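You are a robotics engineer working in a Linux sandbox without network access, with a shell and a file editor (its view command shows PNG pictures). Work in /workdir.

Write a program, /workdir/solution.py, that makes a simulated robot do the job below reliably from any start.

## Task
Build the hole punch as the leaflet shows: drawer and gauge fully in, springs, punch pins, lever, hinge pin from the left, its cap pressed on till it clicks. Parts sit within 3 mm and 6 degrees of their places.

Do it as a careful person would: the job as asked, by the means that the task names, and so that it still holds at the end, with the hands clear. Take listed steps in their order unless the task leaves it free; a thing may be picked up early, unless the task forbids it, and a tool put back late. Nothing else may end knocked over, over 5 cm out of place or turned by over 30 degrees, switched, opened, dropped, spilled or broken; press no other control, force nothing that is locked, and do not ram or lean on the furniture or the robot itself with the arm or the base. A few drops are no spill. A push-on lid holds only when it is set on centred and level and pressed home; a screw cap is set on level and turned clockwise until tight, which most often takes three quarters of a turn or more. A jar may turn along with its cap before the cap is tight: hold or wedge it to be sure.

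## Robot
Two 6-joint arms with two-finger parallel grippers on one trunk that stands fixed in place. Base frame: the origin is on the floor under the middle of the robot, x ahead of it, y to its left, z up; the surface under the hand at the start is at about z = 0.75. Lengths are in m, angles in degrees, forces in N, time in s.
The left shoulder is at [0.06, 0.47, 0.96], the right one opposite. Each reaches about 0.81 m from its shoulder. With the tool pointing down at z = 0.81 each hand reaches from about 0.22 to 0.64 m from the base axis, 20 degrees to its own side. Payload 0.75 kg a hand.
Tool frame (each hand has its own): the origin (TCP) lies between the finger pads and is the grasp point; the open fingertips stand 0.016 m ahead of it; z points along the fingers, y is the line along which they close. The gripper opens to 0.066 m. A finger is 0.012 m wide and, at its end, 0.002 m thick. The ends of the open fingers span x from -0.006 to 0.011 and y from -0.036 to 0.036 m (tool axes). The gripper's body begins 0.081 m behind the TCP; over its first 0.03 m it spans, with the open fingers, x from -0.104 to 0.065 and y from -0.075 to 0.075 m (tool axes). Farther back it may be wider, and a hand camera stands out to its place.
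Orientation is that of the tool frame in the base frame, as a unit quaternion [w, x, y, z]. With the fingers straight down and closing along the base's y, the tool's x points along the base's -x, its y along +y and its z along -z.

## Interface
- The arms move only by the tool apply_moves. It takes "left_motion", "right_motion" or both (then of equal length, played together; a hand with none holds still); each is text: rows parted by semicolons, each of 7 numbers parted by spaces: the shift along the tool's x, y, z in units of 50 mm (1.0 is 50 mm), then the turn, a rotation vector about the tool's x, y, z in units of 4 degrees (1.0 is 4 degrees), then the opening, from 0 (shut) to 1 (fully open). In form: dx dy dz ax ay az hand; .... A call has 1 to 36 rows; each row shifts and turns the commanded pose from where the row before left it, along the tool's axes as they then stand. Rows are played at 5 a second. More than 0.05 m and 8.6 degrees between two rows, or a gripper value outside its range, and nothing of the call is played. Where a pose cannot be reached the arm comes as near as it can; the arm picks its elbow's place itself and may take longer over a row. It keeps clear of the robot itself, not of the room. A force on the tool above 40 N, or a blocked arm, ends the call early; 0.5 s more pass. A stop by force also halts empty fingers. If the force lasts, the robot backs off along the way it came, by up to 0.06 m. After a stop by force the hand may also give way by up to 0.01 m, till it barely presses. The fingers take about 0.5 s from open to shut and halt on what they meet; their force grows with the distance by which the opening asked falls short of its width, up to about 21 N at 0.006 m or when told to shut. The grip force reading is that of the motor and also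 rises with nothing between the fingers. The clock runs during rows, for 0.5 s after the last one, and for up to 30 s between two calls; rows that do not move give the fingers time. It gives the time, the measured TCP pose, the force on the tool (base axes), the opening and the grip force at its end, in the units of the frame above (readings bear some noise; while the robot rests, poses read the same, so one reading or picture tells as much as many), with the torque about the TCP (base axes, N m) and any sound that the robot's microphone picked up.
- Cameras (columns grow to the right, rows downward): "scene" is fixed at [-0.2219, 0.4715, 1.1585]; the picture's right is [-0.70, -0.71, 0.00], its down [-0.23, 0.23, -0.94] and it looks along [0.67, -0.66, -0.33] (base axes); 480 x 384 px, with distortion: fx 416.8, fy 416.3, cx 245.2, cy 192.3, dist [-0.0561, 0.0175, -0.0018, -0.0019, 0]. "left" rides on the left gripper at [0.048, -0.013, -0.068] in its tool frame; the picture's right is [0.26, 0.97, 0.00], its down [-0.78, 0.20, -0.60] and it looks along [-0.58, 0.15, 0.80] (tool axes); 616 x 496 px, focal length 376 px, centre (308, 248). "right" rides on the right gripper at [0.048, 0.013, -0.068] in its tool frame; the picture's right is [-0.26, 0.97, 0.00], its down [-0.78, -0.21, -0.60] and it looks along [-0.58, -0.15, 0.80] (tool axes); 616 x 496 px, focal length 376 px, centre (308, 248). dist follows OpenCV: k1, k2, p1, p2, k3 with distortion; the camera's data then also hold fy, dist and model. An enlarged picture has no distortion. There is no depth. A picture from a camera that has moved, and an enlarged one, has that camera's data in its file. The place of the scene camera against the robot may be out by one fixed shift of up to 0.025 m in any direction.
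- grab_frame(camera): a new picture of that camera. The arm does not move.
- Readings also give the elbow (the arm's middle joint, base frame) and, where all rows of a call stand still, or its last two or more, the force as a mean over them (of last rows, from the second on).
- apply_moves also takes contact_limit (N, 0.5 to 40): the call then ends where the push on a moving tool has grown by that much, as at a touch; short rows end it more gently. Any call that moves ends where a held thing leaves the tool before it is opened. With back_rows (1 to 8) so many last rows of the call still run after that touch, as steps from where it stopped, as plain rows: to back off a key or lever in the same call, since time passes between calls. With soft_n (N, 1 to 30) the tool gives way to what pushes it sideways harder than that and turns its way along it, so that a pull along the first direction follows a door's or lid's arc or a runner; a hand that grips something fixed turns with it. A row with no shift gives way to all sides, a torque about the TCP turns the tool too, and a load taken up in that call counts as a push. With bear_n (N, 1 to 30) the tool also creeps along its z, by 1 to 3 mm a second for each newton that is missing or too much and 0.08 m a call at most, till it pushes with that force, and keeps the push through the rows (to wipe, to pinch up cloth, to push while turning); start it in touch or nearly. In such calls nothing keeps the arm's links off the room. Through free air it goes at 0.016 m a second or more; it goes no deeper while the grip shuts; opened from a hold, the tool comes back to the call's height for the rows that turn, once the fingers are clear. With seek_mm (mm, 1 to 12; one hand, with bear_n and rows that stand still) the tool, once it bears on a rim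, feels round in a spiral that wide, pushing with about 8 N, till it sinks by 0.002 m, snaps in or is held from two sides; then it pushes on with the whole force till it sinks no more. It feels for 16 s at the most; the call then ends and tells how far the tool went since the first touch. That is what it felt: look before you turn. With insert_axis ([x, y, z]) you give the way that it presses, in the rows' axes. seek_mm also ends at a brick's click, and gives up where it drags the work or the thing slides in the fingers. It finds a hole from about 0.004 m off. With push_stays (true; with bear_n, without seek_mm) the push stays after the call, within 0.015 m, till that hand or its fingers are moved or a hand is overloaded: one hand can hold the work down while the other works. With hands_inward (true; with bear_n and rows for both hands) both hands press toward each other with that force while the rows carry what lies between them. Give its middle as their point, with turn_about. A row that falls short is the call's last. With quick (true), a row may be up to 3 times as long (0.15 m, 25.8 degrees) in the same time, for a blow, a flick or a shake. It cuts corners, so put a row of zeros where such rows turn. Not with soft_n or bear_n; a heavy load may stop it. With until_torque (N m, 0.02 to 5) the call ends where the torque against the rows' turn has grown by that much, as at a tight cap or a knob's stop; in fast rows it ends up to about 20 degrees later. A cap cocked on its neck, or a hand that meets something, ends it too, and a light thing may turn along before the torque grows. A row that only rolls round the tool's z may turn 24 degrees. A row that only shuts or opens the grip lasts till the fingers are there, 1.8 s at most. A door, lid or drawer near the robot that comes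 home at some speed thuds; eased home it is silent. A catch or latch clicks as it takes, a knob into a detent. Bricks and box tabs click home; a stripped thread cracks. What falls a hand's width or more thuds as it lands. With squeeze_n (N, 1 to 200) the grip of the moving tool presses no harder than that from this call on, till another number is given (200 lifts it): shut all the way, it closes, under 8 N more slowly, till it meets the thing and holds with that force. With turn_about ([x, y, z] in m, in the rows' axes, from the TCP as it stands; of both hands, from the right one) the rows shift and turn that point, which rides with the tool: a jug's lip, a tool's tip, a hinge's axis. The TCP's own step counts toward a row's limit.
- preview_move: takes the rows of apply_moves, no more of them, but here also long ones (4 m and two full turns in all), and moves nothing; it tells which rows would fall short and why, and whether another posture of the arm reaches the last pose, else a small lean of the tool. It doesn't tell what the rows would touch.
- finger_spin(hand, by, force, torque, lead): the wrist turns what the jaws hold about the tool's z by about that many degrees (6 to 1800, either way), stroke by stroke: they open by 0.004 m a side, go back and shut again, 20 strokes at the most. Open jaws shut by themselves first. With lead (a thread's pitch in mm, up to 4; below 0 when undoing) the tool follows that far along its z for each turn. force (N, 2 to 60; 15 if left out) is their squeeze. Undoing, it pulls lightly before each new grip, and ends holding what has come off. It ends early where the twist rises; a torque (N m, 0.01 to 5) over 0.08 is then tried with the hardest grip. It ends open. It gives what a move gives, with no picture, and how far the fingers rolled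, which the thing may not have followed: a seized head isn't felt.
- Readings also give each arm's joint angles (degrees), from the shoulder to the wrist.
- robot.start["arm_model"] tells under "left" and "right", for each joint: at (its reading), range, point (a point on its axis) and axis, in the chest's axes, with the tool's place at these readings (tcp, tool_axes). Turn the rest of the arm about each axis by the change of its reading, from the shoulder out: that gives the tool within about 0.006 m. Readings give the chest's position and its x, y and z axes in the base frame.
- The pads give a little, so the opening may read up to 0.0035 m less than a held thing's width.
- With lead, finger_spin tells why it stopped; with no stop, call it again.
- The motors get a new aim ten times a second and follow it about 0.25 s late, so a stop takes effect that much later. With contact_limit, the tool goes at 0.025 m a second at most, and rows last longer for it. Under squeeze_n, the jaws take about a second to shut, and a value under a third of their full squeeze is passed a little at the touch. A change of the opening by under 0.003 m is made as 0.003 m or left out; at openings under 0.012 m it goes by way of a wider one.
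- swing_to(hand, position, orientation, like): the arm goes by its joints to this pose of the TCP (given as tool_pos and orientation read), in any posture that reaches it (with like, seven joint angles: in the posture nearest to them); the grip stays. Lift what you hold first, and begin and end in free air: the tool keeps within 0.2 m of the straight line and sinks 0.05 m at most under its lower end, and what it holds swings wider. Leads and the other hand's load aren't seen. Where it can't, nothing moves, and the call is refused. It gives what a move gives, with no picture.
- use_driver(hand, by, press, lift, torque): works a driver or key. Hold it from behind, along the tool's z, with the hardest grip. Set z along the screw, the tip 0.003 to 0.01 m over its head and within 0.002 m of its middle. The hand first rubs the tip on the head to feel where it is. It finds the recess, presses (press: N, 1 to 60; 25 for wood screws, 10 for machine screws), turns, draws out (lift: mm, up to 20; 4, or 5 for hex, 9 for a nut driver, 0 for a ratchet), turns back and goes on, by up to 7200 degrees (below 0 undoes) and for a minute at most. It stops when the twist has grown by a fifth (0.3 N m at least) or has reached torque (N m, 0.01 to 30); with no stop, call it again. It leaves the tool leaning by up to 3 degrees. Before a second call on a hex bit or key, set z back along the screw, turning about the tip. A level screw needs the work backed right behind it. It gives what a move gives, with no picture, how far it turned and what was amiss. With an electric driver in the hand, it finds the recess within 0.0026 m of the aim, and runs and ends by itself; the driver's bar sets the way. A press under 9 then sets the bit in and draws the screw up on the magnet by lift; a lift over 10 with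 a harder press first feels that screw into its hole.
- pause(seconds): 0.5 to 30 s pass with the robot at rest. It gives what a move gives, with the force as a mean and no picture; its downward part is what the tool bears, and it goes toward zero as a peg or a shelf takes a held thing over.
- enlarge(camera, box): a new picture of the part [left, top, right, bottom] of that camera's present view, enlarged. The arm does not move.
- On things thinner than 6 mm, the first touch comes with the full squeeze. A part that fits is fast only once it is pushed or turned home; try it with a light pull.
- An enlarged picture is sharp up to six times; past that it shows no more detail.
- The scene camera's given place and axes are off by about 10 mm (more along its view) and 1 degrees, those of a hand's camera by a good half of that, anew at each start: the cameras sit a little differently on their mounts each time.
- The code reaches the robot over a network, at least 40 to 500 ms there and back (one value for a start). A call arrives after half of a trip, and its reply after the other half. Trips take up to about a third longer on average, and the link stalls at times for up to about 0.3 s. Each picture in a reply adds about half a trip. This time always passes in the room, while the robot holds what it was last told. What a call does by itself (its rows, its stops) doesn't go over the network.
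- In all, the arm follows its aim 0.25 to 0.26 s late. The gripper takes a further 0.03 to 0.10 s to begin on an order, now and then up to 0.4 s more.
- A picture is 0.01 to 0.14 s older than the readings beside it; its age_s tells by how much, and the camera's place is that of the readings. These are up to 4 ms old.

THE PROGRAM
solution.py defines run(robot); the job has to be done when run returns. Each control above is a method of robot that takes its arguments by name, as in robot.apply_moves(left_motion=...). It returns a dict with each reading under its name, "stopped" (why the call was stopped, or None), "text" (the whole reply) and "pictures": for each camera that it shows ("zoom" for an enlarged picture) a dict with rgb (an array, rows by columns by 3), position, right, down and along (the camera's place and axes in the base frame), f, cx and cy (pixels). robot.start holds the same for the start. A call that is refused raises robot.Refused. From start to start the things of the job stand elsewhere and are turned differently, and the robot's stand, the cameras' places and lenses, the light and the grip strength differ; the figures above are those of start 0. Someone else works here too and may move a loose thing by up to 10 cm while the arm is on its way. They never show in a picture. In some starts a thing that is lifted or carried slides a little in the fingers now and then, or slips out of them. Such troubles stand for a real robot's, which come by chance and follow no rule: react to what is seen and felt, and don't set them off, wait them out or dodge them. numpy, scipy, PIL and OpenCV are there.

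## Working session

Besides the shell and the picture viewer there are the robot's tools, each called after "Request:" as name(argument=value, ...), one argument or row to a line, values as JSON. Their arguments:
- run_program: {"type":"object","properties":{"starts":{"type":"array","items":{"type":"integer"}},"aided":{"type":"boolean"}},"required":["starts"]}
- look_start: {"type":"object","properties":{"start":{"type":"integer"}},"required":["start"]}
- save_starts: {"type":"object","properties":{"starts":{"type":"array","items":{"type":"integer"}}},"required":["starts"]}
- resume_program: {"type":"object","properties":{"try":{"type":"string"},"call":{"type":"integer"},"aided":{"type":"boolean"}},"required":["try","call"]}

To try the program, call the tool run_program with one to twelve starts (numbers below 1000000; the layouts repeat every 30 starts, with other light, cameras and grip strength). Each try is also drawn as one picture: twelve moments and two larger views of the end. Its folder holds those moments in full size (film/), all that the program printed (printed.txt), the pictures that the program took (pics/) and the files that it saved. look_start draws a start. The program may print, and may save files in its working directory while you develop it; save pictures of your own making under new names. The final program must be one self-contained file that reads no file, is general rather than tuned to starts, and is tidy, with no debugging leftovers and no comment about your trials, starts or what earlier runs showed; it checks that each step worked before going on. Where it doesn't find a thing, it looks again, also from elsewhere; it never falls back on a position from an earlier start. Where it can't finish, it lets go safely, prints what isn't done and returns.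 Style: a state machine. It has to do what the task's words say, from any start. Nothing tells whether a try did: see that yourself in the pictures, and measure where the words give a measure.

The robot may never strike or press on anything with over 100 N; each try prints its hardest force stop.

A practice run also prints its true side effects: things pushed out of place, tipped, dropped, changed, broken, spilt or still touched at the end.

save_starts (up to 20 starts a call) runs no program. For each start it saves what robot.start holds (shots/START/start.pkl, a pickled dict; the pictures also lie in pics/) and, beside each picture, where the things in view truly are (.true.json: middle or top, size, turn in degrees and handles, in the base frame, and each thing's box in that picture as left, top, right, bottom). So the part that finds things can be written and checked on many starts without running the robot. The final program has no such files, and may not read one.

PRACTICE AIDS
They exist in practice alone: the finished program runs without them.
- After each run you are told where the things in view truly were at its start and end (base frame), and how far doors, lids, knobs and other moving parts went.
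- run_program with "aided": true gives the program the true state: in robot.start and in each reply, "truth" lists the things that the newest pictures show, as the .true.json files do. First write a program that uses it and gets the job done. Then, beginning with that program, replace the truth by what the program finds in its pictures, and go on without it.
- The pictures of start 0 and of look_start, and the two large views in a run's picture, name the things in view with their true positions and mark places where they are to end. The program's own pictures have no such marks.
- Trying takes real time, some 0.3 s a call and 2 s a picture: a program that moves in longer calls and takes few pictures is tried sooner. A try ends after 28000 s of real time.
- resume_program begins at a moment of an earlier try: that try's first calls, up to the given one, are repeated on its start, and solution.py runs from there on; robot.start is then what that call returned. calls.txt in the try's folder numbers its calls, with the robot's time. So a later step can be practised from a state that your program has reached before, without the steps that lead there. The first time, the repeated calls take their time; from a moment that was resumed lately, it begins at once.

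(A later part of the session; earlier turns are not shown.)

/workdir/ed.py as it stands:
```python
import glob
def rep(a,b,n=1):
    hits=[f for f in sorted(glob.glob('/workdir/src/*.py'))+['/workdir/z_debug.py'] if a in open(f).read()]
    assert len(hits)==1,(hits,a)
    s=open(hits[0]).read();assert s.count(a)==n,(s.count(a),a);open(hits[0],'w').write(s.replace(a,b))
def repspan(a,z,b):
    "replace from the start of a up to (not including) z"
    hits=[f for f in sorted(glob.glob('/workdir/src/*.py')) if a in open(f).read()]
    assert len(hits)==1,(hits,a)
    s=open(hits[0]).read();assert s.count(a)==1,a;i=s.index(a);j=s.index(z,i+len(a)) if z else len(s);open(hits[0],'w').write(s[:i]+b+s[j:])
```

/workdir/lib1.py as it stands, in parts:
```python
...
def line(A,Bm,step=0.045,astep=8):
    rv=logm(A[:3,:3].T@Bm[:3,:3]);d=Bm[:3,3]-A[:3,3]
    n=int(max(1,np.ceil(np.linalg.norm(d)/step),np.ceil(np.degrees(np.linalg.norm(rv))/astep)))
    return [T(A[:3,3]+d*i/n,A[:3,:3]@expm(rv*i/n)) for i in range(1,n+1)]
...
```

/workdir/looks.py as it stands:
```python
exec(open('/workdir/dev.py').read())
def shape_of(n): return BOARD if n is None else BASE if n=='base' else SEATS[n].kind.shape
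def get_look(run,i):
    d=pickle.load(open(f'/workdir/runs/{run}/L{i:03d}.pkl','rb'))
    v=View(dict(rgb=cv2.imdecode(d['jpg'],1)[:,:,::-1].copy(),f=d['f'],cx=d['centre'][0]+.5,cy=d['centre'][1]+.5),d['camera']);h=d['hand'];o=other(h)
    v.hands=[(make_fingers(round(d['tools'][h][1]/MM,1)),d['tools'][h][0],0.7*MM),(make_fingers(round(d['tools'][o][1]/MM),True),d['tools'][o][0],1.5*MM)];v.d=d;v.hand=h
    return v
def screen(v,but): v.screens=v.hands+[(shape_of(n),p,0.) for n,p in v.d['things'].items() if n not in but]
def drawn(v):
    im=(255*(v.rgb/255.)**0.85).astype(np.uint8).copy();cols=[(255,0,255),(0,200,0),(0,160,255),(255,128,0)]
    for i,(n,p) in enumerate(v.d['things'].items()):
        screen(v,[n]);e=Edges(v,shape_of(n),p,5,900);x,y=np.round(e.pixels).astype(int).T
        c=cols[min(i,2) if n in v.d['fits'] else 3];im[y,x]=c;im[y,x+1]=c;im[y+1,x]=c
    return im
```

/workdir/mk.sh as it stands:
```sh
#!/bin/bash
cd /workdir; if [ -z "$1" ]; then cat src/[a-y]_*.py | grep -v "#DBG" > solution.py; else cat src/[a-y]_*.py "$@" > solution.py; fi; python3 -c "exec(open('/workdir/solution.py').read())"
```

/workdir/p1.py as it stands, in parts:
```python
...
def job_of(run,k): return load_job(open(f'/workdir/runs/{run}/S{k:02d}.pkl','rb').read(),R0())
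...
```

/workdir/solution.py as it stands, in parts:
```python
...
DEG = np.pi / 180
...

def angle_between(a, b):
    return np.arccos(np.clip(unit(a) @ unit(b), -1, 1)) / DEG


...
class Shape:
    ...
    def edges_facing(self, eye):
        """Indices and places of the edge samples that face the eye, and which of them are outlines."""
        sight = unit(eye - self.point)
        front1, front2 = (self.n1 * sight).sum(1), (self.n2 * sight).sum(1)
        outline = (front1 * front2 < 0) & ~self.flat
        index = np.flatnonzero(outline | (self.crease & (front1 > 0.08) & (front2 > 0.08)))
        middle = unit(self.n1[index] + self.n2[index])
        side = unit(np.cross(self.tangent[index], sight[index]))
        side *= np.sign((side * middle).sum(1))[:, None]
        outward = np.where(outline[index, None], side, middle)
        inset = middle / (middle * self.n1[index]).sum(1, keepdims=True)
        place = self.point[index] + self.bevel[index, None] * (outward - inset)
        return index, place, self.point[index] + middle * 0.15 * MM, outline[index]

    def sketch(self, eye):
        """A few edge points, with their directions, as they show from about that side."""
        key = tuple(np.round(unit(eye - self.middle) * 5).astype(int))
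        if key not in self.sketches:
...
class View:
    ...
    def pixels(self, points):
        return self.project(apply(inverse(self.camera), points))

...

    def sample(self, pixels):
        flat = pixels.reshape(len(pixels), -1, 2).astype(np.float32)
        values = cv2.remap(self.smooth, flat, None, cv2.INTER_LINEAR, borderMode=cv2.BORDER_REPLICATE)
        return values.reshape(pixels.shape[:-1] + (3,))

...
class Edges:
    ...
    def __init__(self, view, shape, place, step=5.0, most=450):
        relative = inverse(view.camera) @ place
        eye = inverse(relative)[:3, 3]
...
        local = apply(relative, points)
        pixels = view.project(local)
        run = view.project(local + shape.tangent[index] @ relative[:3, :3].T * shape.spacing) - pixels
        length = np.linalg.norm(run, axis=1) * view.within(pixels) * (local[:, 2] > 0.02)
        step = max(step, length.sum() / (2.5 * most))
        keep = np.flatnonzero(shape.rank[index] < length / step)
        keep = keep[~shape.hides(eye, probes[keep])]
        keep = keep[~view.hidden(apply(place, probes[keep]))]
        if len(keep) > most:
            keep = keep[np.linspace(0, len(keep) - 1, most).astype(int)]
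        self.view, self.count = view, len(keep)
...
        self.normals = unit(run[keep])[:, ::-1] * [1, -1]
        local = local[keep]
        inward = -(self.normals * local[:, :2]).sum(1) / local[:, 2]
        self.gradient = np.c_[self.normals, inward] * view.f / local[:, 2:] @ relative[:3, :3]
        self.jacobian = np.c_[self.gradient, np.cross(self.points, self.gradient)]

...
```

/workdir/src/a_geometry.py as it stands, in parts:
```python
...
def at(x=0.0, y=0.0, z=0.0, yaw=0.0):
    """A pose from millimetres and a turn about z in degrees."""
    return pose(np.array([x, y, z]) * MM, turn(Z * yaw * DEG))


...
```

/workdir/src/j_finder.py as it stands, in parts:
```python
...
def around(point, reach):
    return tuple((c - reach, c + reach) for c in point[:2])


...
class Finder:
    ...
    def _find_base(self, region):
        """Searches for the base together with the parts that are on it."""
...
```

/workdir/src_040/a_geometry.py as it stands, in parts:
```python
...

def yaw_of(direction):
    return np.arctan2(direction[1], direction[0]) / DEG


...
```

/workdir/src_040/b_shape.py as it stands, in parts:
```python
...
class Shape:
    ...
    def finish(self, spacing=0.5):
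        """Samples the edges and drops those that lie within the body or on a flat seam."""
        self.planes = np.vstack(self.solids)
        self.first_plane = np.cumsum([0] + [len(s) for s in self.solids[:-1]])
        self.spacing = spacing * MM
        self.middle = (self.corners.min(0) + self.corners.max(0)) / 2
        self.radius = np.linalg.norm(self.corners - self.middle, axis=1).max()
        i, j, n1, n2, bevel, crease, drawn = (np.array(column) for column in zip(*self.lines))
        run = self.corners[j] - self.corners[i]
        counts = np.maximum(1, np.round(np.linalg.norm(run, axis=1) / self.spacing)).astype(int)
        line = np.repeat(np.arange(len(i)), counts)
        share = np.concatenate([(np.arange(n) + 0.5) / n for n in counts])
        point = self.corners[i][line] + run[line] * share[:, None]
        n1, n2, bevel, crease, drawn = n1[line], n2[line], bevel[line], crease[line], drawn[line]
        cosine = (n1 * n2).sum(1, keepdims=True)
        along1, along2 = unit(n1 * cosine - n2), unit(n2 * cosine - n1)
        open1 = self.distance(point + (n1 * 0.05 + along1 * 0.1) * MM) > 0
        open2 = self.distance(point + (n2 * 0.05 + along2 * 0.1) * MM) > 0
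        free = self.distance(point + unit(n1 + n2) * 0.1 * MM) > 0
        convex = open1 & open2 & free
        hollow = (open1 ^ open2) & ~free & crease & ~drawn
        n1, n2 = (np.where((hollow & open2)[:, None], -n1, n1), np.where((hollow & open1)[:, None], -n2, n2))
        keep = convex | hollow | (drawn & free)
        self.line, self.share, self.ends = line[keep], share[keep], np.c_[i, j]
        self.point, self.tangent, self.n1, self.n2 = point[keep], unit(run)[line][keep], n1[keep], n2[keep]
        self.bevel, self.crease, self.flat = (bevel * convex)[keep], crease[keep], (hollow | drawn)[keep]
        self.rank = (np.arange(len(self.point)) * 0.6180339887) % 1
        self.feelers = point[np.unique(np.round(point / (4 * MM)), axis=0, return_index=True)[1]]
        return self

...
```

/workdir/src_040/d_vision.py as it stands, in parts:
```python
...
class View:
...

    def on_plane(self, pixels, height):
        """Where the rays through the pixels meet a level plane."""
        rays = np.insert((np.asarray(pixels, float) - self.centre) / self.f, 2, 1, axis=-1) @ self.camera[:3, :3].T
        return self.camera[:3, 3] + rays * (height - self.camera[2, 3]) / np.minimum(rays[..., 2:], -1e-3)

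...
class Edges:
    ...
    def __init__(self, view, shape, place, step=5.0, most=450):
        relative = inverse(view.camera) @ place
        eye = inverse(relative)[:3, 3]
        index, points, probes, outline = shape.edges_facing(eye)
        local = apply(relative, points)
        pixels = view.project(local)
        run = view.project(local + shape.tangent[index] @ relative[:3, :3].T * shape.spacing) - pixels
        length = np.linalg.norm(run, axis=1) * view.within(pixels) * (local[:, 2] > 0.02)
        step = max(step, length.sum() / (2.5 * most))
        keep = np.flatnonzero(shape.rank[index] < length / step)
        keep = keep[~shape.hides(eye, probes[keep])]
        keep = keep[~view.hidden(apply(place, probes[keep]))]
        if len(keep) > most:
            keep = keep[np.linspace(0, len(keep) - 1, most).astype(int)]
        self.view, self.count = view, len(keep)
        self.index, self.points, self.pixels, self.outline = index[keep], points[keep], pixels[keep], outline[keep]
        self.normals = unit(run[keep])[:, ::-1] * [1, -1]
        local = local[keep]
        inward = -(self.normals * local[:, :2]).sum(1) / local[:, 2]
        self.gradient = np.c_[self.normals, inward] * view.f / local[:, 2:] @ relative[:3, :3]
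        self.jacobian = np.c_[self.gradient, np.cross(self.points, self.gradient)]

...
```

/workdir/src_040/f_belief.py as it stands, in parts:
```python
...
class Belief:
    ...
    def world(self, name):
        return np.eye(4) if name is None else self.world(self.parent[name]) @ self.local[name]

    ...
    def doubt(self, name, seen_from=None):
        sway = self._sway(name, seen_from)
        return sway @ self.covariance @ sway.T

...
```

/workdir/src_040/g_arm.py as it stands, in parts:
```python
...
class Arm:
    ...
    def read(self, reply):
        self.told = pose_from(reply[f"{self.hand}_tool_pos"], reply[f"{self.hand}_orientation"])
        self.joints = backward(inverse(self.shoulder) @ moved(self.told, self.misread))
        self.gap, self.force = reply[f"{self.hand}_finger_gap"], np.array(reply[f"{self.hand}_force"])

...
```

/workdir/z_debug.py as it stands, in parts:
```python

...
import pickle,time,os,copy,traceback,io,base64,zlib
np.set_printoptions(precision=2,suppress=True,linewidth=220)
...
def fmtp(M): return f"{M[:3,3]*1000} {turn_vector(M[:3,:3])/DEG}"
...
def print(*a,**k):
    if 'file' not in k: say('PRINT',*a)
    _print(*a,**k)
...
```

```bash
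cd /workdir; grep -E "====|PRINT|find |picked|heard" runs/041_start59/out.txt | cut -c1-150 | head -30; cat > e26.py <<'EOF'
from ed import *
repspan('    def on_plane(self, pixels, height):','    def sample(','')
repspan('def yaw_of(direction):','def angle_between(','')
rep('        self.line, self.share, self.ends = line[keep], share[keep], np.c_[i, j]\n','')
rep('''        self.index, self.points, self.pixels, self.outline = index[keep], points[keep], pixels[keep], outline[keep]
''','''        self.points, self.pixels = points[keep], pixels[keep]
''')
rep('index, points, probes, outline = shape.edges_facing(eye)','index, points, probes, _ = shape.edges_facing(eye)')
rep('outline[index]\n\n\n\n    def sketch','outline[index]\n\n    def sketch')
rep('import pickle,time,os,copy','def yaw_of(d): return np.arctan2(d[1],d[0])/DEG\nimport pickle,time,os,copy')
EOF
python3 e26.py; ./mk.sh; cat lint.py; python3 lint.py; awk '{ if (length($0)>120) c++ } END {print c, "lines over 120 of", NR}' solution.py; awk '{ if (length($0)>130) c++ } END {print c, "lines over 130"}' solution.py; cat src/e_kinematics.py
```

```text
[441] ==== S43 locate lever ('left', 20) cpu 1 t 883.6
[448] find lever [-66.89  -0.57  29.2 ] [ -0.09 -17.87   1.7 ] merit 1.0643254160612272 cpu 16
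[448] ==== S44 choose lever ('left', 20) cpu 16 t 904.8
[448] ==== S45 pick lever ('right', 12) cpu 16 t 904.8
[460] picked lever right 12 gap 49.4 slip [ -0.61  -0.09   5.44  -0.18 -12.82  -0.01]
[460] ==== S46 insert lever ('right', 12) cpu 17 t 944.5
[485] ==== S47 check lever ('right', 12) cpu 21 t 984.8
[489] ==== S48 choose lever ('right', 12) cpu 22 t 984.8
[489] ==== S49 relay hinge pin None cpu 22 t 984.8
[501] picked hinge pin right 20 gap 11.0 slip [-0.91  0.    0.04 -0.04  0.08 -0.24]
[508] ==== S50 choose hinge pin ('right', 20) cpu 38 t 1053.3
[508] ==== S51 pick hinge pin ('left', 20) cpu 38 t 1053.3
[521] picked hinge pin left 20 gap 11.0 slip [ 0.5  -0.03 -0.41 -0.15 -0.36 -0.19]
[521] ==== S52 insert hinge pin ('left', 20) cpu 39 t 1084.0
[564] ==== S53 check hinge pin ('left', 20) cpu 45 t 1158.8
[568] ==== S54 choose hinge pin ('left', 20) cpu 46 t 1158.8
[568] ==== S55 pick cap ('right', 20) cpu 46 t 1158.8
[581] picked cap right 20 gap 11.8 slip [ 0.15  0.   -0.84  0.17  0.07 -0.05]
[581] ==== S56 insert cap ('right', 20) cpu 47 t 1190.6
[605] ==== S57 check cap ('right', 20) cpu 50 t 1233.5
[613] ==== S58 press cap ('right', 20) cpu 52 t 1244.7
[643] TEXT heard: snap
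[646] ==== S59 check cap ('right', 20) cpu 54 t 1297.5
[654] ==== S60 choose cap ('right', 20) cpu 55 t 1312.8
[654] ==== S61 check drawer ('right', 20) cpu 55 t 1312.8
[656] ==== S62 choose drawer ('right', 20) cpu 55 t 1312.8
[656] ==== S63 check gauge ('right', 20) cpu 55 t 1312.8
[661] ==== S64 choose gauge ('right', 20) cpu 56 t 1318.2
[661] ==== S65 finish None ('right', 20) cpu 56 t 1318.2
[663] PRINT The hole punch is built.
import ast,builtins,symtable,sys,re
src=open(sys.argv[1] if len(sys.argv)>1 else 'solution.py').read();ns={};exec(src,ns)
def walk(t):
    for s in t.get_symbols():
        if s.is_global() and s.is_referenced() and s.get_name() not in ns and not hasattr(builtins,s.get_name()): print('undefined',s.get_name(),t.get_name())
        if t.get_type()=='function' and s.is_local() and not s.is_referenced() and not s.is_parameter() and s.get_name()!='_' and not any(s.get_name() in [x.get_name() for x in c.get_symbols()] for c in t.get_children()): print('unused local',s.get_name(),t.get_name())
    for c in t.get_children(): walk(c)
walk(symtable.symtable(src,'s','exec'))
tree=ast.parse(src)
defs={n.name for n in ast.walk(tree) if isinstance(n,(ast.FunctionDef,ast.ClassDef))}
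stored={n.attr for n in ast.walk(tree) if isinstance(n,ast.Attribute) and isinstance(n.ctx,ast.Store)}|{t.id for c in ast.walk(tree) if isinstance(c,ast.ClassDef) for n in c.body if isinstance(n,ast.Assign) for t in ast.walk(n) if isinstance(t,ast.Name)}
loaded={n.attr for n in ast.walk(tree) if isinstance(n,ast.Attribute) and isinstance(n.ctx,ast.Load)}
names={n.id for n in ast.walk(tree) if isinstance(n,ast.Name) and isinstance(n.ctx,ast.Load)}
print('unused defs',sorted(d for d in defs if d not in loaded|names and not d.startswith('__')))
print('unused attrs',sorted(stored-loaded))
import numpy as np,cv2,itertools,heapq,collections,functools
known=set(dir(np))|set(dir(np.ndarray))|set(dir(cv2))|set(dir(np.linalg))|set(dir(list))|set(dir(dict))|set(dir(str))|set(dir(set))|set(dir(itertools))|set(dir(heapq))
print('unknown attrs',sorted(loaded-stored-defs-known))
print('unused globals',[k for k in ns if k not in names and not k.startswith('__') and k not in defs])
print('longest',max(map(len,src.split('\n'))),'lines',src.count('\n'))
unused local first draw
unused local normal draw
unused local first add
unused local rotation add
unused local times timed
unused local index play
unused local step _surprise
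unused local bodies clearance
unused local inward above
unused local level way_to
unused local eye hidden
unused local axes survey
unused local near survey
unused local slack genexpr
unused local spin _options
unused local base to_seat
unused local foot _has_tipped
unused local sight reconcile
unused local aside go_on
unused defs ['check', 'choose', 'give_up', 'locate', 'press', 'recover', 'relay']
unused attrs ['MM', 'lean', 'np', 'spread']
unknown attrs ['Counter', 'Refused', 'apply_moves', 'as_matrix', 'as_quat', 'default_rng', 'defaultdict', 'enlarge', 'equations', 'from_matrix', 'from_quat', 'grab_frame', 'lru_cache', 'neighbors', 'normal', 'reduceat', 'simplices', 'swing_to']
unused globals []
longest 140 lines 2458
72 lines over 120 of 2458
19 lines over 130
# ---------------------------------------------------------------- kinematics of one arm

UPPER_ARM, FOREARM, WRIST_TO_TCP = 0.30585, 0.3, 0.1997
ELBOW_KINK = 11.27 * DEG
JOINT_LOW = np.array([-170, -100, 24, -170, 10, -171]) * DEG
JOINT_HIGH = np.array([170, 67, 174, 170, 121, 171]) * DEG


def turns(axis, angles):
    """Rotation matrices about a coordinate axis for an array of angles."""
    k = skew(axis)
    return np.eye(3) + np.sin(angles)[..., None, None] * k + (1 - np.cos(angles))[..., None, None] * (k @ k)


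def chain(joints):
    """Elbow, wrist and tool pose, from the shoulder, for any array of joint angles."""
    q = np.moveaxis(np.asarray(joints), -1, 0)
    swivel = turns(Z, q[0])
    elbow = (swivel @ turns(Y, q[1] + ELBOW_KINK))[..., 2] * UPPER_ARM
    forearm = swivel @ turns(Y, q[1] + q[2])
    wrist = elbow + forearm[..., 2] * FOREARM
    tool = np.zeros(q.shape[1:] + (4, 4))
    tool[..., :3, :3] = forearm @ turns(Z, q[3]) @ turns(Y, q[4]) @ turns(Z, q[5])
    tool[..., :3, 3] = wrist + tool[..., :3, 2] * WRIST_TO_TCP
    tool[..., 3, 3] = 1
    return elbow, wrist, tool


def forward(joints):
    return chain(joints)[2]


def backward(tool):
    """Joint angles, elbow up, for any array of tool poses from the shoulder."""
    wrist = tool[..., :3, 3] - tool[..., :3, 2] * WRIST_TO_TCP
    swivel = np.arctan2(wrist[..., 1], wrist[..., 0])
    span = np.linalg.norm(wrist, axis=-1)
    bend = np.arccos(np.clip((span ** 2 - UPPER_ARM ** 2 - FOREARM ** 2) / (2 * UPPER_ARM * FOREARM), -1, 1))
    upper = np.arccos(wrist[..., 2] / span) - np.arctan2(FOREARM * np.sin(bend), UPPER_ARM + FOREARM * np.cos(bend))
    hand = np.swapaxes(turns(Z, swivel) @ turns(Y, upper + bend), -1, -2) @ tool[..., :3, :3]
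    return np.stack([swivel, upper - ELBOW_KINK, bend + ELBOW_KINK, np.arctan2(hand[..., 1, 2], hand[..., 0, 2]),
                     np.arccos(np.clip(hand[..., 2, 2], -1, 1)), np.arctan2(hand[..., 2, 1], -hand[..., 2, 0])], -1)


def joint_twists(joints):
    """How each joint moves the tool, as columns of steps along the tool's axes."""
    nudged = forward(joints + np.vstack([np.zeros(6), np.eye(6) * 1e-6]))
    return np.array([difference(nudged[0], tool) for tool in nudged[1:]]).T / 1e-6


def joint_margin(joints):
    """Degrees left to the nearest joint limit."""
    return np.minimum(joints - JOINT_LOW, JOINT_HIGH - joints).min(-1) / DEG


def sag_and_friction(joints):
    """How far each joint's aim has to lead to bear the arm's weight, and to overcome its friction."""
    elbow, wrist, tool = chain(joints)
    upper, fore, hand = ((p[..., 0] * np.cos(joints[..., 0]) + p[..., 1] * np.sin(joints[..., 0]))
                         for p in (elbow, wrist, tool[..., :3, 3]))
    on_shoulder = 7.75 * upper + 8.25 * fore + 4.5 * hand
    on_elbow = on_shoulder - 20.5 * upper
    sag, friction = np.zeros(joints.shape), np.zeros(joints.shape) + [0.29, 0.15, 0.38, 0.15, 0.15, 0.27]
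    sag[..., 1], sag[..., 2], sag[..., 4] = -0.13 - 0.133 * on_shoulder, -0.146 * on_elbow, -0.06
    friction[..., 1] += 0.079 * on_shoulder
    return sag * DEG, friction * DEG
```

```bash
cd /workdir; grep -h "PICTEXT" runs/040_*/out.txt | cut -c1-200 | awk '{$1="";print}' | sed 's/[0-9.-]\+/N/g' | sort | uniq -c | sort -rn | head -5; grep -h "TEXT" runs/040_*/out.txt | grep -v PICTEXT| awk '{$1="";print}' | cut -c1-100 | sort | uniq -c | sort -rn | head; for r in runs/040_*; do echo -n "$r: "; awk '/force left/{f=$4} /heard: snap/{printf "snap@%s ", f} /examine cap/{printf "%s%s%s ", $5,$6,$7}' $r/out.txt; echo; done
```

```text
     12  PICTEXT taken
     11  TEXT heard: snap
      1  TEXT stopped in row 9 (left hand): the held thing left the tool; the commanded pose is now the meas
runs/040_start125: [1.031.390.84] snap@18 [0.090.610.41] 
runs/040_start42: [1.331.61.3 snap@16 [0.020.730.74] 
runs/040_start43: [1.691.570.75] snap@14 [0.130.860.69] 
runs/040_start44: [1.011.590.74] snap@18 [0.080.860.74] 
runs/040_start47: [1.991.420.9 snap@14 [-0.140.820.3 
runs/040_start49: [2.791.50.85] snap@14 [-0.060.520.28] 
runs/040_start55: [1.31.641.81] snap@12 [-0.150.330.38] 
runs/040_start58: [1.231.431.1 snap@10 [0.010.660.26] 
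runs/040_start59: 
runs/040_start63: [1.361.510.66] snap@16 [-0.690.190.03] 
runs/040_start81: [1.261.230.85] snap@16 [0.140.560.22] 
runs/040_start84: [1.361.310.84] snap@12 [-0.280.60.52] 
```

```bash
cd /workdir; cat > h8.py <<'EOF'
exec(open('/workdir/h1.py').read().split("if __name__=='__main__':\n    names")[0])
J=job_of('040_start59',43);S=J.scene;B=J.belief
views=[get_look('040_start59',i) for i in (203,204,206)]
true=B.world('base');B.local['base']=at(30,-70,0,20)@true
J.finder.survey=lambda *a:views
t=time.time();J.finder._find_base(around(B.world('base')[:3,3],0.13));print(fmtp(true),fmtp(B.world('base')),J.finder.merit,time.time()-t,list(S.shapes),B.parent['drawer'],np.sqrt(np.diag(B.doubt('base')))*U)
EOF
python3 h8.py
```

```text
[ 0.36 -0.4   0.44] [-0.02  0.06  1.  ] [ 0.52 -0.5   0.35] [-0.06  0.07  0.95] 0.95994907911012 5.847351789474487 [None, 'hinge pin', 'cap', 'base', 'drawer', 'right pin', 'left pin', 'gauge', 'left spring', 'right spring'] base [2.  2.  0.4 0.8 0.8 2. ]
```

```bash
cd /workdir; ./mk.sh z_debug.py; rm -rf src_042; cp -r src src_042; df -h /workdir | tail -1
```

```text
/dev/vda        252G  7.9G   74G  10% /
```

Request:
run_program(
  starts=[300,421,512,604,726,847,938,1030,1156,1253,1376,1467],
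)

```text
start 300: the program ran to its end; ended at 1123 s after 580 calls; force stops 0; side effects: none; picture: runs/042_start300/film.png
truly, at the start (base frame, m): chip drawer middle [0.339, -0.333, 0.771], turned 48.0 degrees; paper gauge middle [0.293, 0.213, 0.773], turned -90.0 degrees; return spring middle [0.492, 0.041, 0.771], turned 38.0 degrees; punch pin middle [0.492, -0.103, 0.783], turned -168.0 degrees; return spring middle [0.48, 0.125, 0.771], turned -90.0 degrees; punch pin middle [0.508, -0.177, 0.783], turned -115.0 degrees; punch lever middle [0.429, 0.225, 0.779], turned -90.0 degrees; hinge pin middle [0.435, -0.316, 0.774], turned 0.0 degrees; pin cap middle [0.49, -0.328, 0.774], turned -157.0 degrees; punch base middle [0.375, -0.05, 0.806], turned -90.0 degrees; punch parts board middle [0.395, -0.05, 0.765], turned -90.0 degrees; stationery drawer middle [0.364, 0.0, 0.637], slid to 0.0 (shut 0.0, open 0.27); punch leaflet middle [0.663, -0.062, 0.883], turned -88.0 degrees
truly, at the end (base frame, m): chip drawer middle [0.392, -0.063, 0.775], turned -89.0 degrees; paper gauge middle [0.344, -0.033, 0.782], turned -89.0 degrees; return spring middle [0.392, -0.086, 0.812], turned 21.0 degrees; punch pin middle [0.391, -0.015, 0.808], turned 166.0 degrees; return spring middle [0.391, -0.016, 0.812], turned -66.0 degrees; punch pin middle [0.392, -0.086, 0.808], turned -144.0 degrees; punch lever middle [0.377, -0.051, 0.838], turned -89.0 degrees; hinge pin middle [0.422, -0.05, 0.84], turned -179.0 degrees; pin cap middle [0.422, -0.114, 0.84], turned 2.0 degrees; punch base middle [0.378, -0.051, 0.806], turned -89.0 degrees; index card middle [0.66, 0.32, 0.751], turned -87.0 degrees; punch parts board middle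 [0.395, -0.05, 0.765], turned -90.0 degrees
truly, parts that move: stationery drawer slides from 0 (shut) to 270 (open) mm: 0 at the start, 0 to 0 on the way, 0 at the end; white-clipped folder cover turns from 0 (shut) to 182 (open) degrees: -0 at the start, -0 to -0 on the way, -0 at the end; navy folder cover turns from 0 (shut) to 182 (open) degrees: -0 at the start, -0 to -0 on the way, -0 at the end
The hole punch is built.

start 421: the program ran to its end; ended at 1165 s after 611 calls; force stops 0; side effects: none; picture: runs/042_start421/film.png
truly, at the start (base frame, m): chip drawer middle [0.255, -0.311, 0.771], turned -90.0 degrees; paper gauge middle [0.272, 0.27, 0.773], turned 86.0 degrees; return spring middle [0.418, 0.043, 0.771], turned -125.0 degrees; punch pin middle [0.471, -0.124, 0.783], turned 171.0 degrees; return spring middle [0.465, 0.163, 0.771], turned -157.0 degrees; punch pin middle [0.419, -0.218, 0.783], turned -47.0 degrees; punch lever middle [0.379, 0.225, 0.779], turned -90.0 degrees; hinge pin middle [0.384, -0.316, 0.774], turned 0.0 degrees; pin cap middle [0.44, -0.328, 0.774], turned -157.0 degrees; punch base middle [0.325, -0.05, 0.806], turned -90.0 degrees; punch parts board middle [0.345, -0.05, 0.765], turned -90.0 degrees; punch leaflet middle [0.596, -0.069, 0.883], turned -90.0 degrees
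truly, at the end (base frame, m): paper gauge middle [0.293, -0.033, 0.782], turned -90.0 degrees; return spring middle [0.34, -0.086, 0.812], turned 139.0 degrees; punch pin middle [0.34, -0.016, 0.808], turned -171.0 degrees; return spring middle [0.341, -0.015, 0.812], turned -157.0 degrees; punch pin middle [0.34, -0.086, 0.808], turned -16.0 degrees; punch lever middle [0.325, -0.051, 0.838], turned -90.0 degrees; hinge pin middle [0.37, -0.051, 0.84], turned 0.0 degrees; index card middle [0.61, 0.32, 0.751], turned -87.0 degrees; punch base middle [0.326, -0.051, 0.806], turned -90.0 degrees; punch parts board middle [0.345, -0.05, 0.765], turned -90.0 degrees
truly, parts that move: white-clipped folder cover turns from 0 (shut) to 182 (open) degrees: -0 at the start, -0 to -0 on the way, -0 at the end; navy folder cover turns from 0 (shut) to 182 (open) degrees: -0 at the start, -0 to -0 on the way, -0 at the end
Trouble in pick: the right spring is not where it was
The hole punch is built.

start 512: the program ran to its end; ended at 1089 s after 624 calls; force stops 0; side effects: none; picture: runs/042_start512/film.png
truly, at the start (base frame, m): chip drawer middle [0.382, -0.209, 0.771], turned -61.0 degrees; paper gauge middle [0.356, 0.392, 0.775], turned -115.0 degrees; return spring middle [0.543, 0.136, 0.771], turned 50.0 degrees; punch pin middle [0.562, -0.056, 0.783], turned 58.0 degrees; return spring middle [0.565, 0.197, 0.771], turned -53.0 degrees; punch pin middle [0.515, -0.09, 0.783], turned -55.0 degrees; punch lever middle [0.479, 0.325, 0.779], turned -90.0 degrees; hinge pin middle [0.485, -0.216, 0.774], turned 0.0 degrees; pin cap middle [0.54, -0.228, 0.774], turned -157.0 degrees; punch base middle [0.425, 0.05, 0.806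], turned -90.0 degrees; punch parts board middle [0.445, 0.05, 0.765], turned -90.0 degrees
truly, at the end (base frame, m): paper gauge middle [0.393, 0.068, 0.782], turned -91.0 degrees; return spring middle [0.44, 0.013, 0.812], turned 111.0 degrees; punch pin middle [0.441, 0.084, 0.808], turned 57.0 degrees; return spring middle [0.442, 0.084, 0.812], turned -62.0 degrees; punch pin middle [0.44, 0.014, 0.808], turned -70.0 degrees; punch lever middle [0.426, 0.048, 0.838], turned -91.0 degrees; hinge pin middle [0.47, 0.049, 0.84], turned -1.0 degrees; punch base middle [0.427, 0.049, 0.806], turned -91.0 degrees
truly, parts that move: stationery drawer slides from 0 (shut) to 270 (open) mm: 0 at the start, 0 to 0 on the way, 0 at the end; white-clipped folder cover turns from 0 (shut) to 182 (open) degrees: -0 at the start, -0 to -0 on the way, -0 at the end; navy folder cover turns from 0 (shut) to 182 (open) degrees: -0 at the start, -0 to -0 on the way, -0 at the end
Trouble in pick: the right spring is not where it was
The hole punch is built.

start 604: the program ran to its end; ended at 1061 s after 609 calls; force stops 0; side effects: none; picture: runs/042_start604/film.png
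truly, at the start (base frame, m): chip drawer middle [0.344, -0.339, 0.771], turned -109.0 degrees; paper gauge middle [0.293, 0.213, 0.773], turned -90.0 degrees; return spring middle [0.487, 0.031, 0.771], turned -100.0 degrees; punch pin middle [0.491, -0.111, 0.783], turned -127.0 degrees; return spring middle [0.516, 0.16, 0.771], turned -47.0 degrees; punch pin middle [0.473, -0.214, 0.783], turned 175.0 degrees; punch lever middle [0.429, 0.225, 0.779], turned -90.0 degrees; hinge pin middle [0.434, -0.316, 0.774], turned 0.0 degrees; pin cap middle [0.49, -0.328, 0.774], turned -157.0 degrees; punch base middle [0.375, -0.05, 0.806], turned -90.0 degrees; punch parts board middle [0.395, -0.05, 0.765], turned -90.0 degrees; punch leaflet middle [0.654, -0.076, 0.883], turned -90.0 degrees
truly, at the end (base frame, m): chip drawer middle [0.389, -0.064, 0.775], turned -90.0 degrees; paper gauge middle [0.341, -0.033, 0.782], turned -90.0 degrees; punch pin middle [0.388, -0.016, 0.808], turned -159.0 degrees; return spring middle [0.389, -0.016, 0.812], turned -46.0 degrees; punch lever middle [0.374, -0.052, 0.838], turned -90.0 degrees; hinge pin middle [0.418, -0.051, 0.84], turned 0.0 degrees; pin cap middle [0.419, -0.116, 0.84], turned -180.0 degrees; punch base middle [0.375, -0.051, 0.806], turned -90.0 degrees; index card middle [0.66, 0.32, 0.751], turned -87.0 degrees; punch parts board middle [0.395, -0.05, 0.765], turned -90.0 degrees
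truly, parts that move: stationery drawer slides from 0 (shut) to 270 (open) mm: 0 at the start, 0 to 0 on the way, 0 at the end; white-clipped folder cover turns from 0 (shut) to 182 (open) degrees: -0 at the start, -0 to -0 on the way, -0 at the end; navy folder cover turns from 0 (shut) to 182 (open) degrees: -0 at the start, -0 to -0 on the way, -0 at the end
Trouble in pick: the robot stopped: stopped in row 6 (left hand): the held thing left the tool; the commanded pose is now the measured one
The hole punch is built.

start 726: the program ran to its end; ended at 1335 s after 633 calls; force stops 0; side effects: none; picture: runs/042_start726/film.png
truly, at the start (base frame, m): chip drawer middle [0.342, -0.466, 0.768], turned 121.0 degrees; paper gauge middle [0.293, 0.163, 0.773], turned -90.0 degrees; return spring middle [0.519, 0.039, 0.771], turned -169.0 degrees; punch pin middle [0.501, -0.177, 0.783], turned 103.0 degrees; return spring middle [0.48, 0.075, 0.771], turned -90.0 degrees; punch pin middle [0.47, -0.216, 0.783], turned 66.0 degrees; punch lever middle [0.429, 0.175, 0.779], turned -90.0 degrees; hinge pin middle [0.435, -0.366, 0.774], turned 0.0 degrees; pin cap middle [0.49, -0.378, 0.774], turned -157.0 degrees; punch base middle [0.375, -0.1, 0.806], turned -90.0 degrees; punch parts board middle [0.395, -0.1, 0.765], turned -90.0 degrees; punch leaflet middle [0.663, -0.131, 0.883], turned -85.0 degrees; stationery drawer middle [0.364, -0.05, 0.637], slid to 0.0 (shut 0.0, open 0.27)
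truly, at the end (base frame, m): chip drawer middle [0.392, -0.112, 0.775], turned -89.0 degrees; paper gauge middle [0.342, -0.082, 0.782], turned -89.0 degrees; return spring middle [0.392, -0.135, 0.812], turned 138.0 degrees; punch pin middle [0.391, -0.065, 0.808], turned 152.0 degrees; return spring middle [0.391, -0.064, 0.812], turned -54.0 degrees; punch pin middle [0.391, -0.135, 0.808], turned -39.0 degrees; punch lever middle [0.376, -0.101, 0.838], turned -89.0 degrees; hinge pin middle [0.421, -0.099, 0.84], turned 0.0 degrees; punch base middle [0.377, -0.1, 0.806], turned -89.0 degrees; punch parts board middle [0.395, -0.1, 0.765], turned -90.0 degrees
truly, parts that move: stationery drawer slides from 0 (shut) to 270 (open) mm: 0 at the start, 0 to 0 on the way, 0 at the end; white-clipped folder cover turns from 0 (shut) to 182 (open) degrees: -0 at the start, -0 to -0 on the way, -0 at the end; navy folder cover turns from 0 (shut) to 182 (open) degrees: -0 at the start, -0 to -0 on the way, -0 at the end; cleaning drawer slides from 0 (shut) to 270 (open) mm: 0 at the start, 0 to 0 on the way, 0 at the end; manila folder cover turns from 0 (shut) to 182 (open) degrees: -0 at the start, -0 to -0 on the way, -0 at the end
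Trouble in pick: the drawer is not where it was
The hole punch is built.

start 847: the program ran to its end; ended at 1124 s after 606 calls; force stops 0; side effects: none; picture: runs/042_start847/film.png
truly, at the start (base frame, m): chip drawer middle [0.327, -0.325, 0.771], turned -111.0 degrees; paper gauge middle [0.293, 0.263, 0.773], turned -90.0 degrees; return spring middle [0.5, 0.071, 0.771], turned 102.0 degrees; punch pin middle [0.487, -0.125, 0.783], turned -90.0 degrees; return spring middle [0.497, 0.201, 0.771], turned 6.0 degrees; punch pin middle [0.46, -0.158, 0.783], turned 101.0 degrees; punch lever middle [0.429, 0.275, 0.779], turned -90.0 degrees; hinge pin middle [0.434, -0.266, 0.774], turned 0.0 degrees; pin cap middle [0.49, -0.278, 0.774], turned -157.0 degrees; punch base middle [0.375, 0.0, 0.806], turned -90.0 degrees; punch parts board middle [0.395, 0.0, 0.765], turned -90.0 degrees; punch leaflet middle [0.659, 0.017, 0.883], turned -92.0 degrees
truly, at the end (base frame, m): chip drawer middle [0.389, -0.014, 0.775], turned -90.0 degrees; paper gauge middle [0.341, 0.017, 0.782], turned -90.0 degrees; return spring middle [0.388, -0.036, 0.812], turned 95.0 degrees; punch pin middle [0.389, 0.033, 0.808], turned -104.0 degrees; return spring middle [0.389, 0.034, 0.812], turned 78.0 degrees; punch pin middle [0.389, -0.037, 0.808], turned 129.0 degrees; punch lever middle [0.374, -0.002, 0.838], turned -90.0 degrees; hinge pin middle [0.419, -0.002, 0.84], turned 0.0 degrees; pin cap middle [0.419, -0.066, 0.84], turned 180.0 degrees; index card middle [0.66, 0.37, 0.751], turned -87.0 degrees
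truly, parts that move: stationery drawer slides from 0 (shut) to 270 (open) mm: 0 at the start, 0 to 0 on the way, 0 at the end; white-clipped folder cover turns from 0 (shut) to 182 (open) degrees: -0 at the start, -0 to -0 on the way, -0 at the end; navy folder cover turns from 0 (shut) to 182 (open) degrees: -0 at the start, -0 to -0 on the way, -0 at the end
Trouble in pick: the robot stopped: stopped in row 11 (left hand): the held thing left the tool; the commanded pose is now the measured one
Trouble in pick: the robot stopped: stopped in row 7 (left hand): the held thing left the tool; the commanded pose is now the measured one
The hole punch is built.

start 938: the program ran to its end; ended at 1152 s after 598 calls; force stops 0; side effects: none; picture: runs/042_start938/film.png
truly, at the start (base frame, m): chip drawer middle [0.292, -0.329, 0.771], turned 149.0 degrees; return spring middle [0.417, -0.002, 0.771], turned 5.0 degrees; punch pin middle [0.453, -0.169, 0.783], turned -89.0 degrees; return spring middle [0.445, 0.061, 0.771], turned 61.0 degrees; punch pin middle [0.437, -0.275, 0.783], turned -90.0 degrees; punch lever middle [0.379, 0.175, 0.779], turned -90.0 degrees; hinge pin middle [0.384, -0.366, 0.774], turned 0.0 degrees; pin cap middle [0.44, -0.378, 0.774], turned -157.0 degrees; punch base middle [0.325, -0.1, 0.806], turned -90.0 degrees; punch parts board middle [0.345, -0.1, 0.765], turned -90.0 degrees; punch leaflet middle [0.603, -0.123, 0.883], turned -92.0 degrees; index card middle [0.61, 0.27, 0.751], turned -87.0 degrees
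truly, at the end (base frame, m): chip drawer middle [0.341, -0.114, 0.775], turned -90.0 degrees; paper gauge middle [0.293, -0.083, 0.782], turned -90.0 degrees; return spring middle [0.341, -0.136, 0.812], turned -145.0 degrees; punch pin middle [0.34, -0.067, 0.808], turned 170.0 degrees; return spring middle [0.341, -0.067, 0.812], turned 97.0 degrees; punch pin middle [0.34, -0.137, 0.808], turned -117.0 degrees; punch lever middle [0.325, -0.102, 0.838], turned -90.0 degrees; hinge pin middle [0.37, -0.102, 0.84], turned 180.0 degrees; pin cap middle [0.37, -0.166, 0.84], turned 1.0 degrees; punch base middle [0.326, -0.102, 0.806], turned -90.0 degrees; punch parts board middle [0.345, -0.1, 0.765], turned -90.0 degrees; index card middle [0.61, 0.27, 0.751], turned -87.0 degrees; punch leaflet middle [0.603, -0.123, 0.883], turned -92.0 degrees
truly, parts that move: white-clipped folder cover turns from 0 (shut) to 182 (open) degrees: -0 at the start, -0 to -0 on the way, -0 at the end; navy folder cover turns from 0 (shut) to 182 (open) degrees: -0 at the start, -0 to -0 on the way, -0 at the end
The hole punch is built.

start 1030: the program ran to its end; ended at 1111 s after 651 calls; force stops 0; side effects: none; picture: runs/042_start1030/film.png
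truly, at the start (base frame, m): chip drawer middle [0.296, -0.316, 0.771], turned -93.0 degrees; paper gauge middle [0.299, 0.247, 0.773], turned -77.0 degrees; return spring middle [0.5, 0.098, 0.771], turned 113.0 degrees; punch pin middle [0.517, -0.089, 0.783], turned 38.0 degrees; return spring middle [0.51, 0.206, 0.771], turned -35.0 degrees; punch pin middle [0.472, -0.148, 0.783], turned 93.0 degrees; punch lever middle [0.429, 0.275, 0.779], turned -90.0 degrees; hinge pin middle [0.434, -0.266, 0.774], turned 0.0 degrees; pin cap middle [0.49, -0.278, 0.774], turned -157.0 degrees; punch base middle [0.375, 0.0, 0.806], turned -90.0 degrees; punch parts board middle [0.395, 0.0, 0.765], turned -90.0 degrees; punch leaflet middle [0.663, 0.021, 0.883], turned -94.0 degrees; index card middle [0.66, 0.37, 0.751], turned -87.0 degrees
truly, at the end (base frame, m): chip drawer middle [0.39, -0.014, 0.775], turned -91.0 degrees; paper gauge middle [0.342, 0.018, 0.782], turned -91.0 degrees; return spring middle [0.389, -0.036, 0.812], turned 90.0 degrees; punch pin middle [0.391, 0.034, 0.808], turned 51.0 degrees; return spring middle [0.391, 0.035, 0.812], turned -23.0 degrees; punch pin middle [0.39, -0.036, 0.808], turned 31.0 degrees; punch lever middle [0.376, -0.001, 0.838], turned -91.0 degrees; hinge pin middle [0.42, -0.001, 0.84], turned -1.0 degrees; pin cap middle [0.419, -0.066, 0.84], turned 179.0 degrees; index card middle [0.66, 0.37, 0.751], turned -87.0 degrees
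truly, parts that move: stationery drawer slides from 0 (shut) to 270 (open) mm: 0 at the start, 0 to 0 on the way, 0 at the end; white-clipped folder cover turns from 0 (shut) to 182 (open) degrees: -0 at the start, -0 to -0 on the way, -0 at the end; navy folder cover turns from 0 (shut) to 182 (open) degrees: -0 at the start, -0 to -0 on the way, -0 at the end
The hole punch is built.

start 1156: the program ran to its end; ended at 1003 s after 603 calls; force stops 0; side effects: none; picture: runs/042_start1156/film.png
truly, at the start (base frame, m): chip drawer middle [0.345, -0.304, 0.771], turned 45.0 degrees; paper gauge middle [0.293, 0.263, 0.773], turned -90.0 degrees; return spring middle [0.48, 0.083, 0.771], turned 114.0 degrees; punch pin middle [0.477, -0.07, 0.783], turned 11.0 degrees; return spring middle [0.506, 0.193, 0.771], turned -64.0 degrees; punch pin middle [0.487, -0.175, 0.783], turned -90.0 degrees; punch lever middle [0.429, 0.275, 0.779], turned -90.0 degrees; hinge pin middle [0.434, -0.266, 0.774], turned 0.0 degrees; pin cap middle [0.49, -0.278, 0.774], turned -157.0 degrees; punch base middle [0.375, 0.0, 0.806], turned -90.0 degrees; punch parts board middle [0.395, 0.0, 0.765], turned -90.0 degrees; stationery drawer middle [0.364, 0.05, 0.637], slid to 0.0 (shut 0.0, open 0.27); punch leaflet middle [0.659, -0.013, 0.883], turned -91.0 degrees
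truly, at the end (base frame, m): paper gauge middle [0.341, 0.018, 0.782], turned -90.0 degrees; return spring middle [0.39, -0.034, 0.812], turned 98.0 degrees; punch pin middle [0.389, 0.035, 0.808], turned -18.0 degrees; return spring middle [0.389, 0.035, 0.812], turned -70.0 degrees; punch pin middle [0.389, -0.035, 0.808], turned -161.0 degrees; punch lever middle [0.374, 0.0, 0.838], turned -90.0 degrees; hinge pin middle [0.419, 0.0, 0.84], turned 0.0 degrees; index card middle [0.66, 0.37, 0.751], turned -87.0 degrees
truly, parts that move: stationery drawer slides from 0 (shut) to 270 (open) mm: 0 at the start, 0 to 0 on the way, 0 at the end; white-clipped folder cover turns from 0 (shut) to 182 (open) degrees: -0 at the start, -0 to -0 on the way, -0 at the end; navy folder cover turns from 0 (shut) to 182 (open) degrees: -0 at the start, -0 to -0 on the way, -0 at the end
The hole punch is built.

start 1253: the program ran to its end; ended at 1235 s after 548 calls; force stops 0; side effects: none; picture: runs/042_start1253/film.png
truly, at the start (base frame, m): chip drawer middle [0.275, -0.199, 0.771], turned -107.0 degrees; paper gauge middle [0.243, 0.263, 0.773], turned -90.0 degrees; return spring middle [0.461, 0.095, 0.771], turned -10.0 degrees; punch pin middle [0.45, -0.084, 0.783], turned -25.0 degrees; return spring middle [0.47, 0.175, 0.771], turned 134.0 degrees; punch pin middle [0.421, -0.16, 0.783], turned 89.0 degrees; punch lever middle [0.379, 0.275, 0.779], turned -90.0 degrees; hinge pin middle [0.385, -0.266, 0.774], turned 0.0 degrees; pin cap middle [0.44, -0.278, 0.774], turned -157.0 degrees; punch base middle [0.325, 0.0, 0.806], turned -90.0 degrees; punch parts board middle [0.345, 0.0, 0.765], turned -90.0 degrees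; punch leaflet middle [0.614, -0.024, 0.883], turned -85.0 degrees
truly, at the end (base frame, m): chip drawer middle [0.339, -0.014, 0.775], turned -90.0 degrees; paper gauge middle [0.291, 0.016, 0.782], turned -90.0 degrees; return spring middle [0.338, -0.037, 0.812], turned -39.0 degrees; punch pin middle [0.338, 0.033, 0.808], turned -39.0 degrees; return spring middle [0.338, 0.034, 0.812], turned 120.0 degrees; punch pin middle [0.339, -0.037, 0.808], turned -2.0 degrees; punch lever middle [0.324, -0.002, 0.838], turned -90.0 degrees; hinge pin middle [0.369, -0.001, 0.84], turned 0.0 degrees; pin cap middle [0.369, -0.066, 0.84], turned 5.0 degrees; index card middle [0.61, 0.37, 0.751], turned -87.0 degrees
truly, parts that move: white-clipped folder cover turns from 0 (shut) to 182 (open) degrees: -0 at the start, -0 to -0 on the way, -0 at the end; navy folder cover turns from 0 (shut) to 182 (open) degrees: -0 at the start, -0 to -0 on the way, -0 at the end
The hole punch is built.

start 1376: the program ran to its end; ended at 1163 s after 642 calls; force stops 0; side effects: none; picture: runs/042_start1376/film.png
truly, at the start (base frame, m): chip drawer middle [0.259, -0.482, 0.771], turned -80.0 degrees; paper gauge middle [0.268, 0.179, 0.773], turned 129.0 degrees; return spring middle [0.448, -0.085, 0.771], turned 65.0 degrees; punch pin middle [0.433, -0.183, 0.783], turned 51.0 degrees; return spring middle [0.43, 0.025, 0.771], turned -90.0 degrees; punch pin middle [0.463, -0.31, 0.783], turned -170.0 degrees; punch lever middle [0.379, 0.125, 0.779], turned -90.0 degrees; hinge pin middle [0.384, -0.416, 0.774], turned 0.0 degrees; pin cap middle [0.44, -0.428, 0.774], turned -157.0 degrees; punch base middle [0.325, -0.15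, 0.806], turned -90.0 degrees; punch parts board middle [0.345, -0.15, 0.765], turned -90.0 degrees; punch leaflet middle [0.602, -0.198, 0.883], turned -89.0 degrees
truly, at the end (base frame, m): chip drawer middle [0.342, -0.165, 0.775], turned -91.0 degrees; paper gauge middle [0.294, -0.133, 0.782], turned -91.0 degrees; return spring middle [0.341, -0.187, 0.812], turned -45.0 degrees; punch pin middle [0.342, -0.117, 0.808], turned -42.0 degrees; return spring middle [0.341, -0.117, 0.812], turned -154.0 degrees; punch lever middle [0.326, -0.152, 0.838], turned -91.0 degrees; hinge pin middle [0.372, -0.153, 0.84], turned 179.0 degrees; punch base middle [0.327, -0.152, 0.806], turned -91.0 degrees; punch parts board middle [0.345, -0.15, 0.765], turned -90.0 degrees; punch leaflet middle [0.602, -0.198, 0.883], turned -89.0 degrees; index card middle [0.61, 0.22, 0.751], turned -87.0 degrees
truly, parts that move: white-clipped folder cover turns from 0 (shut) to 182 (open) degrees: -0 at the start, -0 to -0 on the way, -0 at the end; navy folder cover turns from 0 (shut) to 182 (open) degrees: -0 at the start, -0 to -0 on the way, -0 at the end
Trouble in insert: the gauge pushes the base along
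The hole punch is built.

start 1467: the program ran to its end; ended at 1187 s after 616 calls; force stops 0; side effects: none; picture: runs/042_start1467/film.png
truly, at the start (base frame, m): chip drawer middle [0.291, -0.324, 0.771], turned -127.0 degrees; paper gauge middle [0.264, 0.195, 0.773], turned 119.0 degrees; return spring middle [0.403, -0.014, 0.772], turned 90.0 degrees; punch pin middle [0.45, -0.136, 0.783], turned -27.0 degrees; return spring middle [0.429, 0.008, 0.771], turned -55.0 degrees; punch pin middle [0.437, -0.275, 0.783], turned -90.0 degrees; punch lever middle [0.379, 0.175, 0.779], turned -90.0 degrees; hinge pin middle [0.384, -0.366, 0.774], turned 0.0 degrees; pin cap middle [0.44, -0.378, 0.774], turned -157.0 degrees; punch base middle [0.325, -0.1, 0.806], turned -90.0 degrees; punch parts board middle [0.345, -0.1, 0.765], turned -90.0 degrees; punch leaflet middle [0.612, -0.086, 0.883], turned -87.0 degrees; index card middle [0.61, 0.27, 0.751], turned -87.0 degrees; white-clipped folder middle [0.695, -0.595, 0.763], turned -98.0 degrees
truly, at the end (base frame, m): chip drawer middle [0.34, -0.117, 0.775], turned -92.0 degrees; paper gauge middle [0.292, -0.085, 0.782], turned -91.0 degrees; return spring middle [0.339, -0.139, 0.812], turned 119.0 degrees; punch pin middle [0.341, -0.069, 0.808], turned -88.0 degrees; return spring middle [0.341, -0.069, 0.812], turned -150.0 degrees; punch pin middle [0.339, -0.139, 0.808], turned -77.0 degrees; punch lever middle [0.325, -0.104, 0.838], turned -92.0 degrees; hinge pin middle [0.37, -0.105, 0.84], turned -2.0 degrees; pin cap middle [0.368, -0.169, 0.84], turned -1.0 degrees; punch base middle [0.326, -0.104, 0.806], turned -92.0 degrees; punch parts board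 middle [0.345, -0.1, 0.765], turned -90.0 degrees; index card middle [0.61, 0.27, 0.751], turned -87.0 degrees
truly, parts that move: white-clipped folder cover turns from 0 (shut) to 182 (open) degrees: -0 at the start, -0 to -0 on the way, -0 at the end; navy folder cover turns from 0 (shut) to 182 (open) degrees: -0 at the start, -0 to -0 on the way, -0 at the end
The hole punch is built.
```

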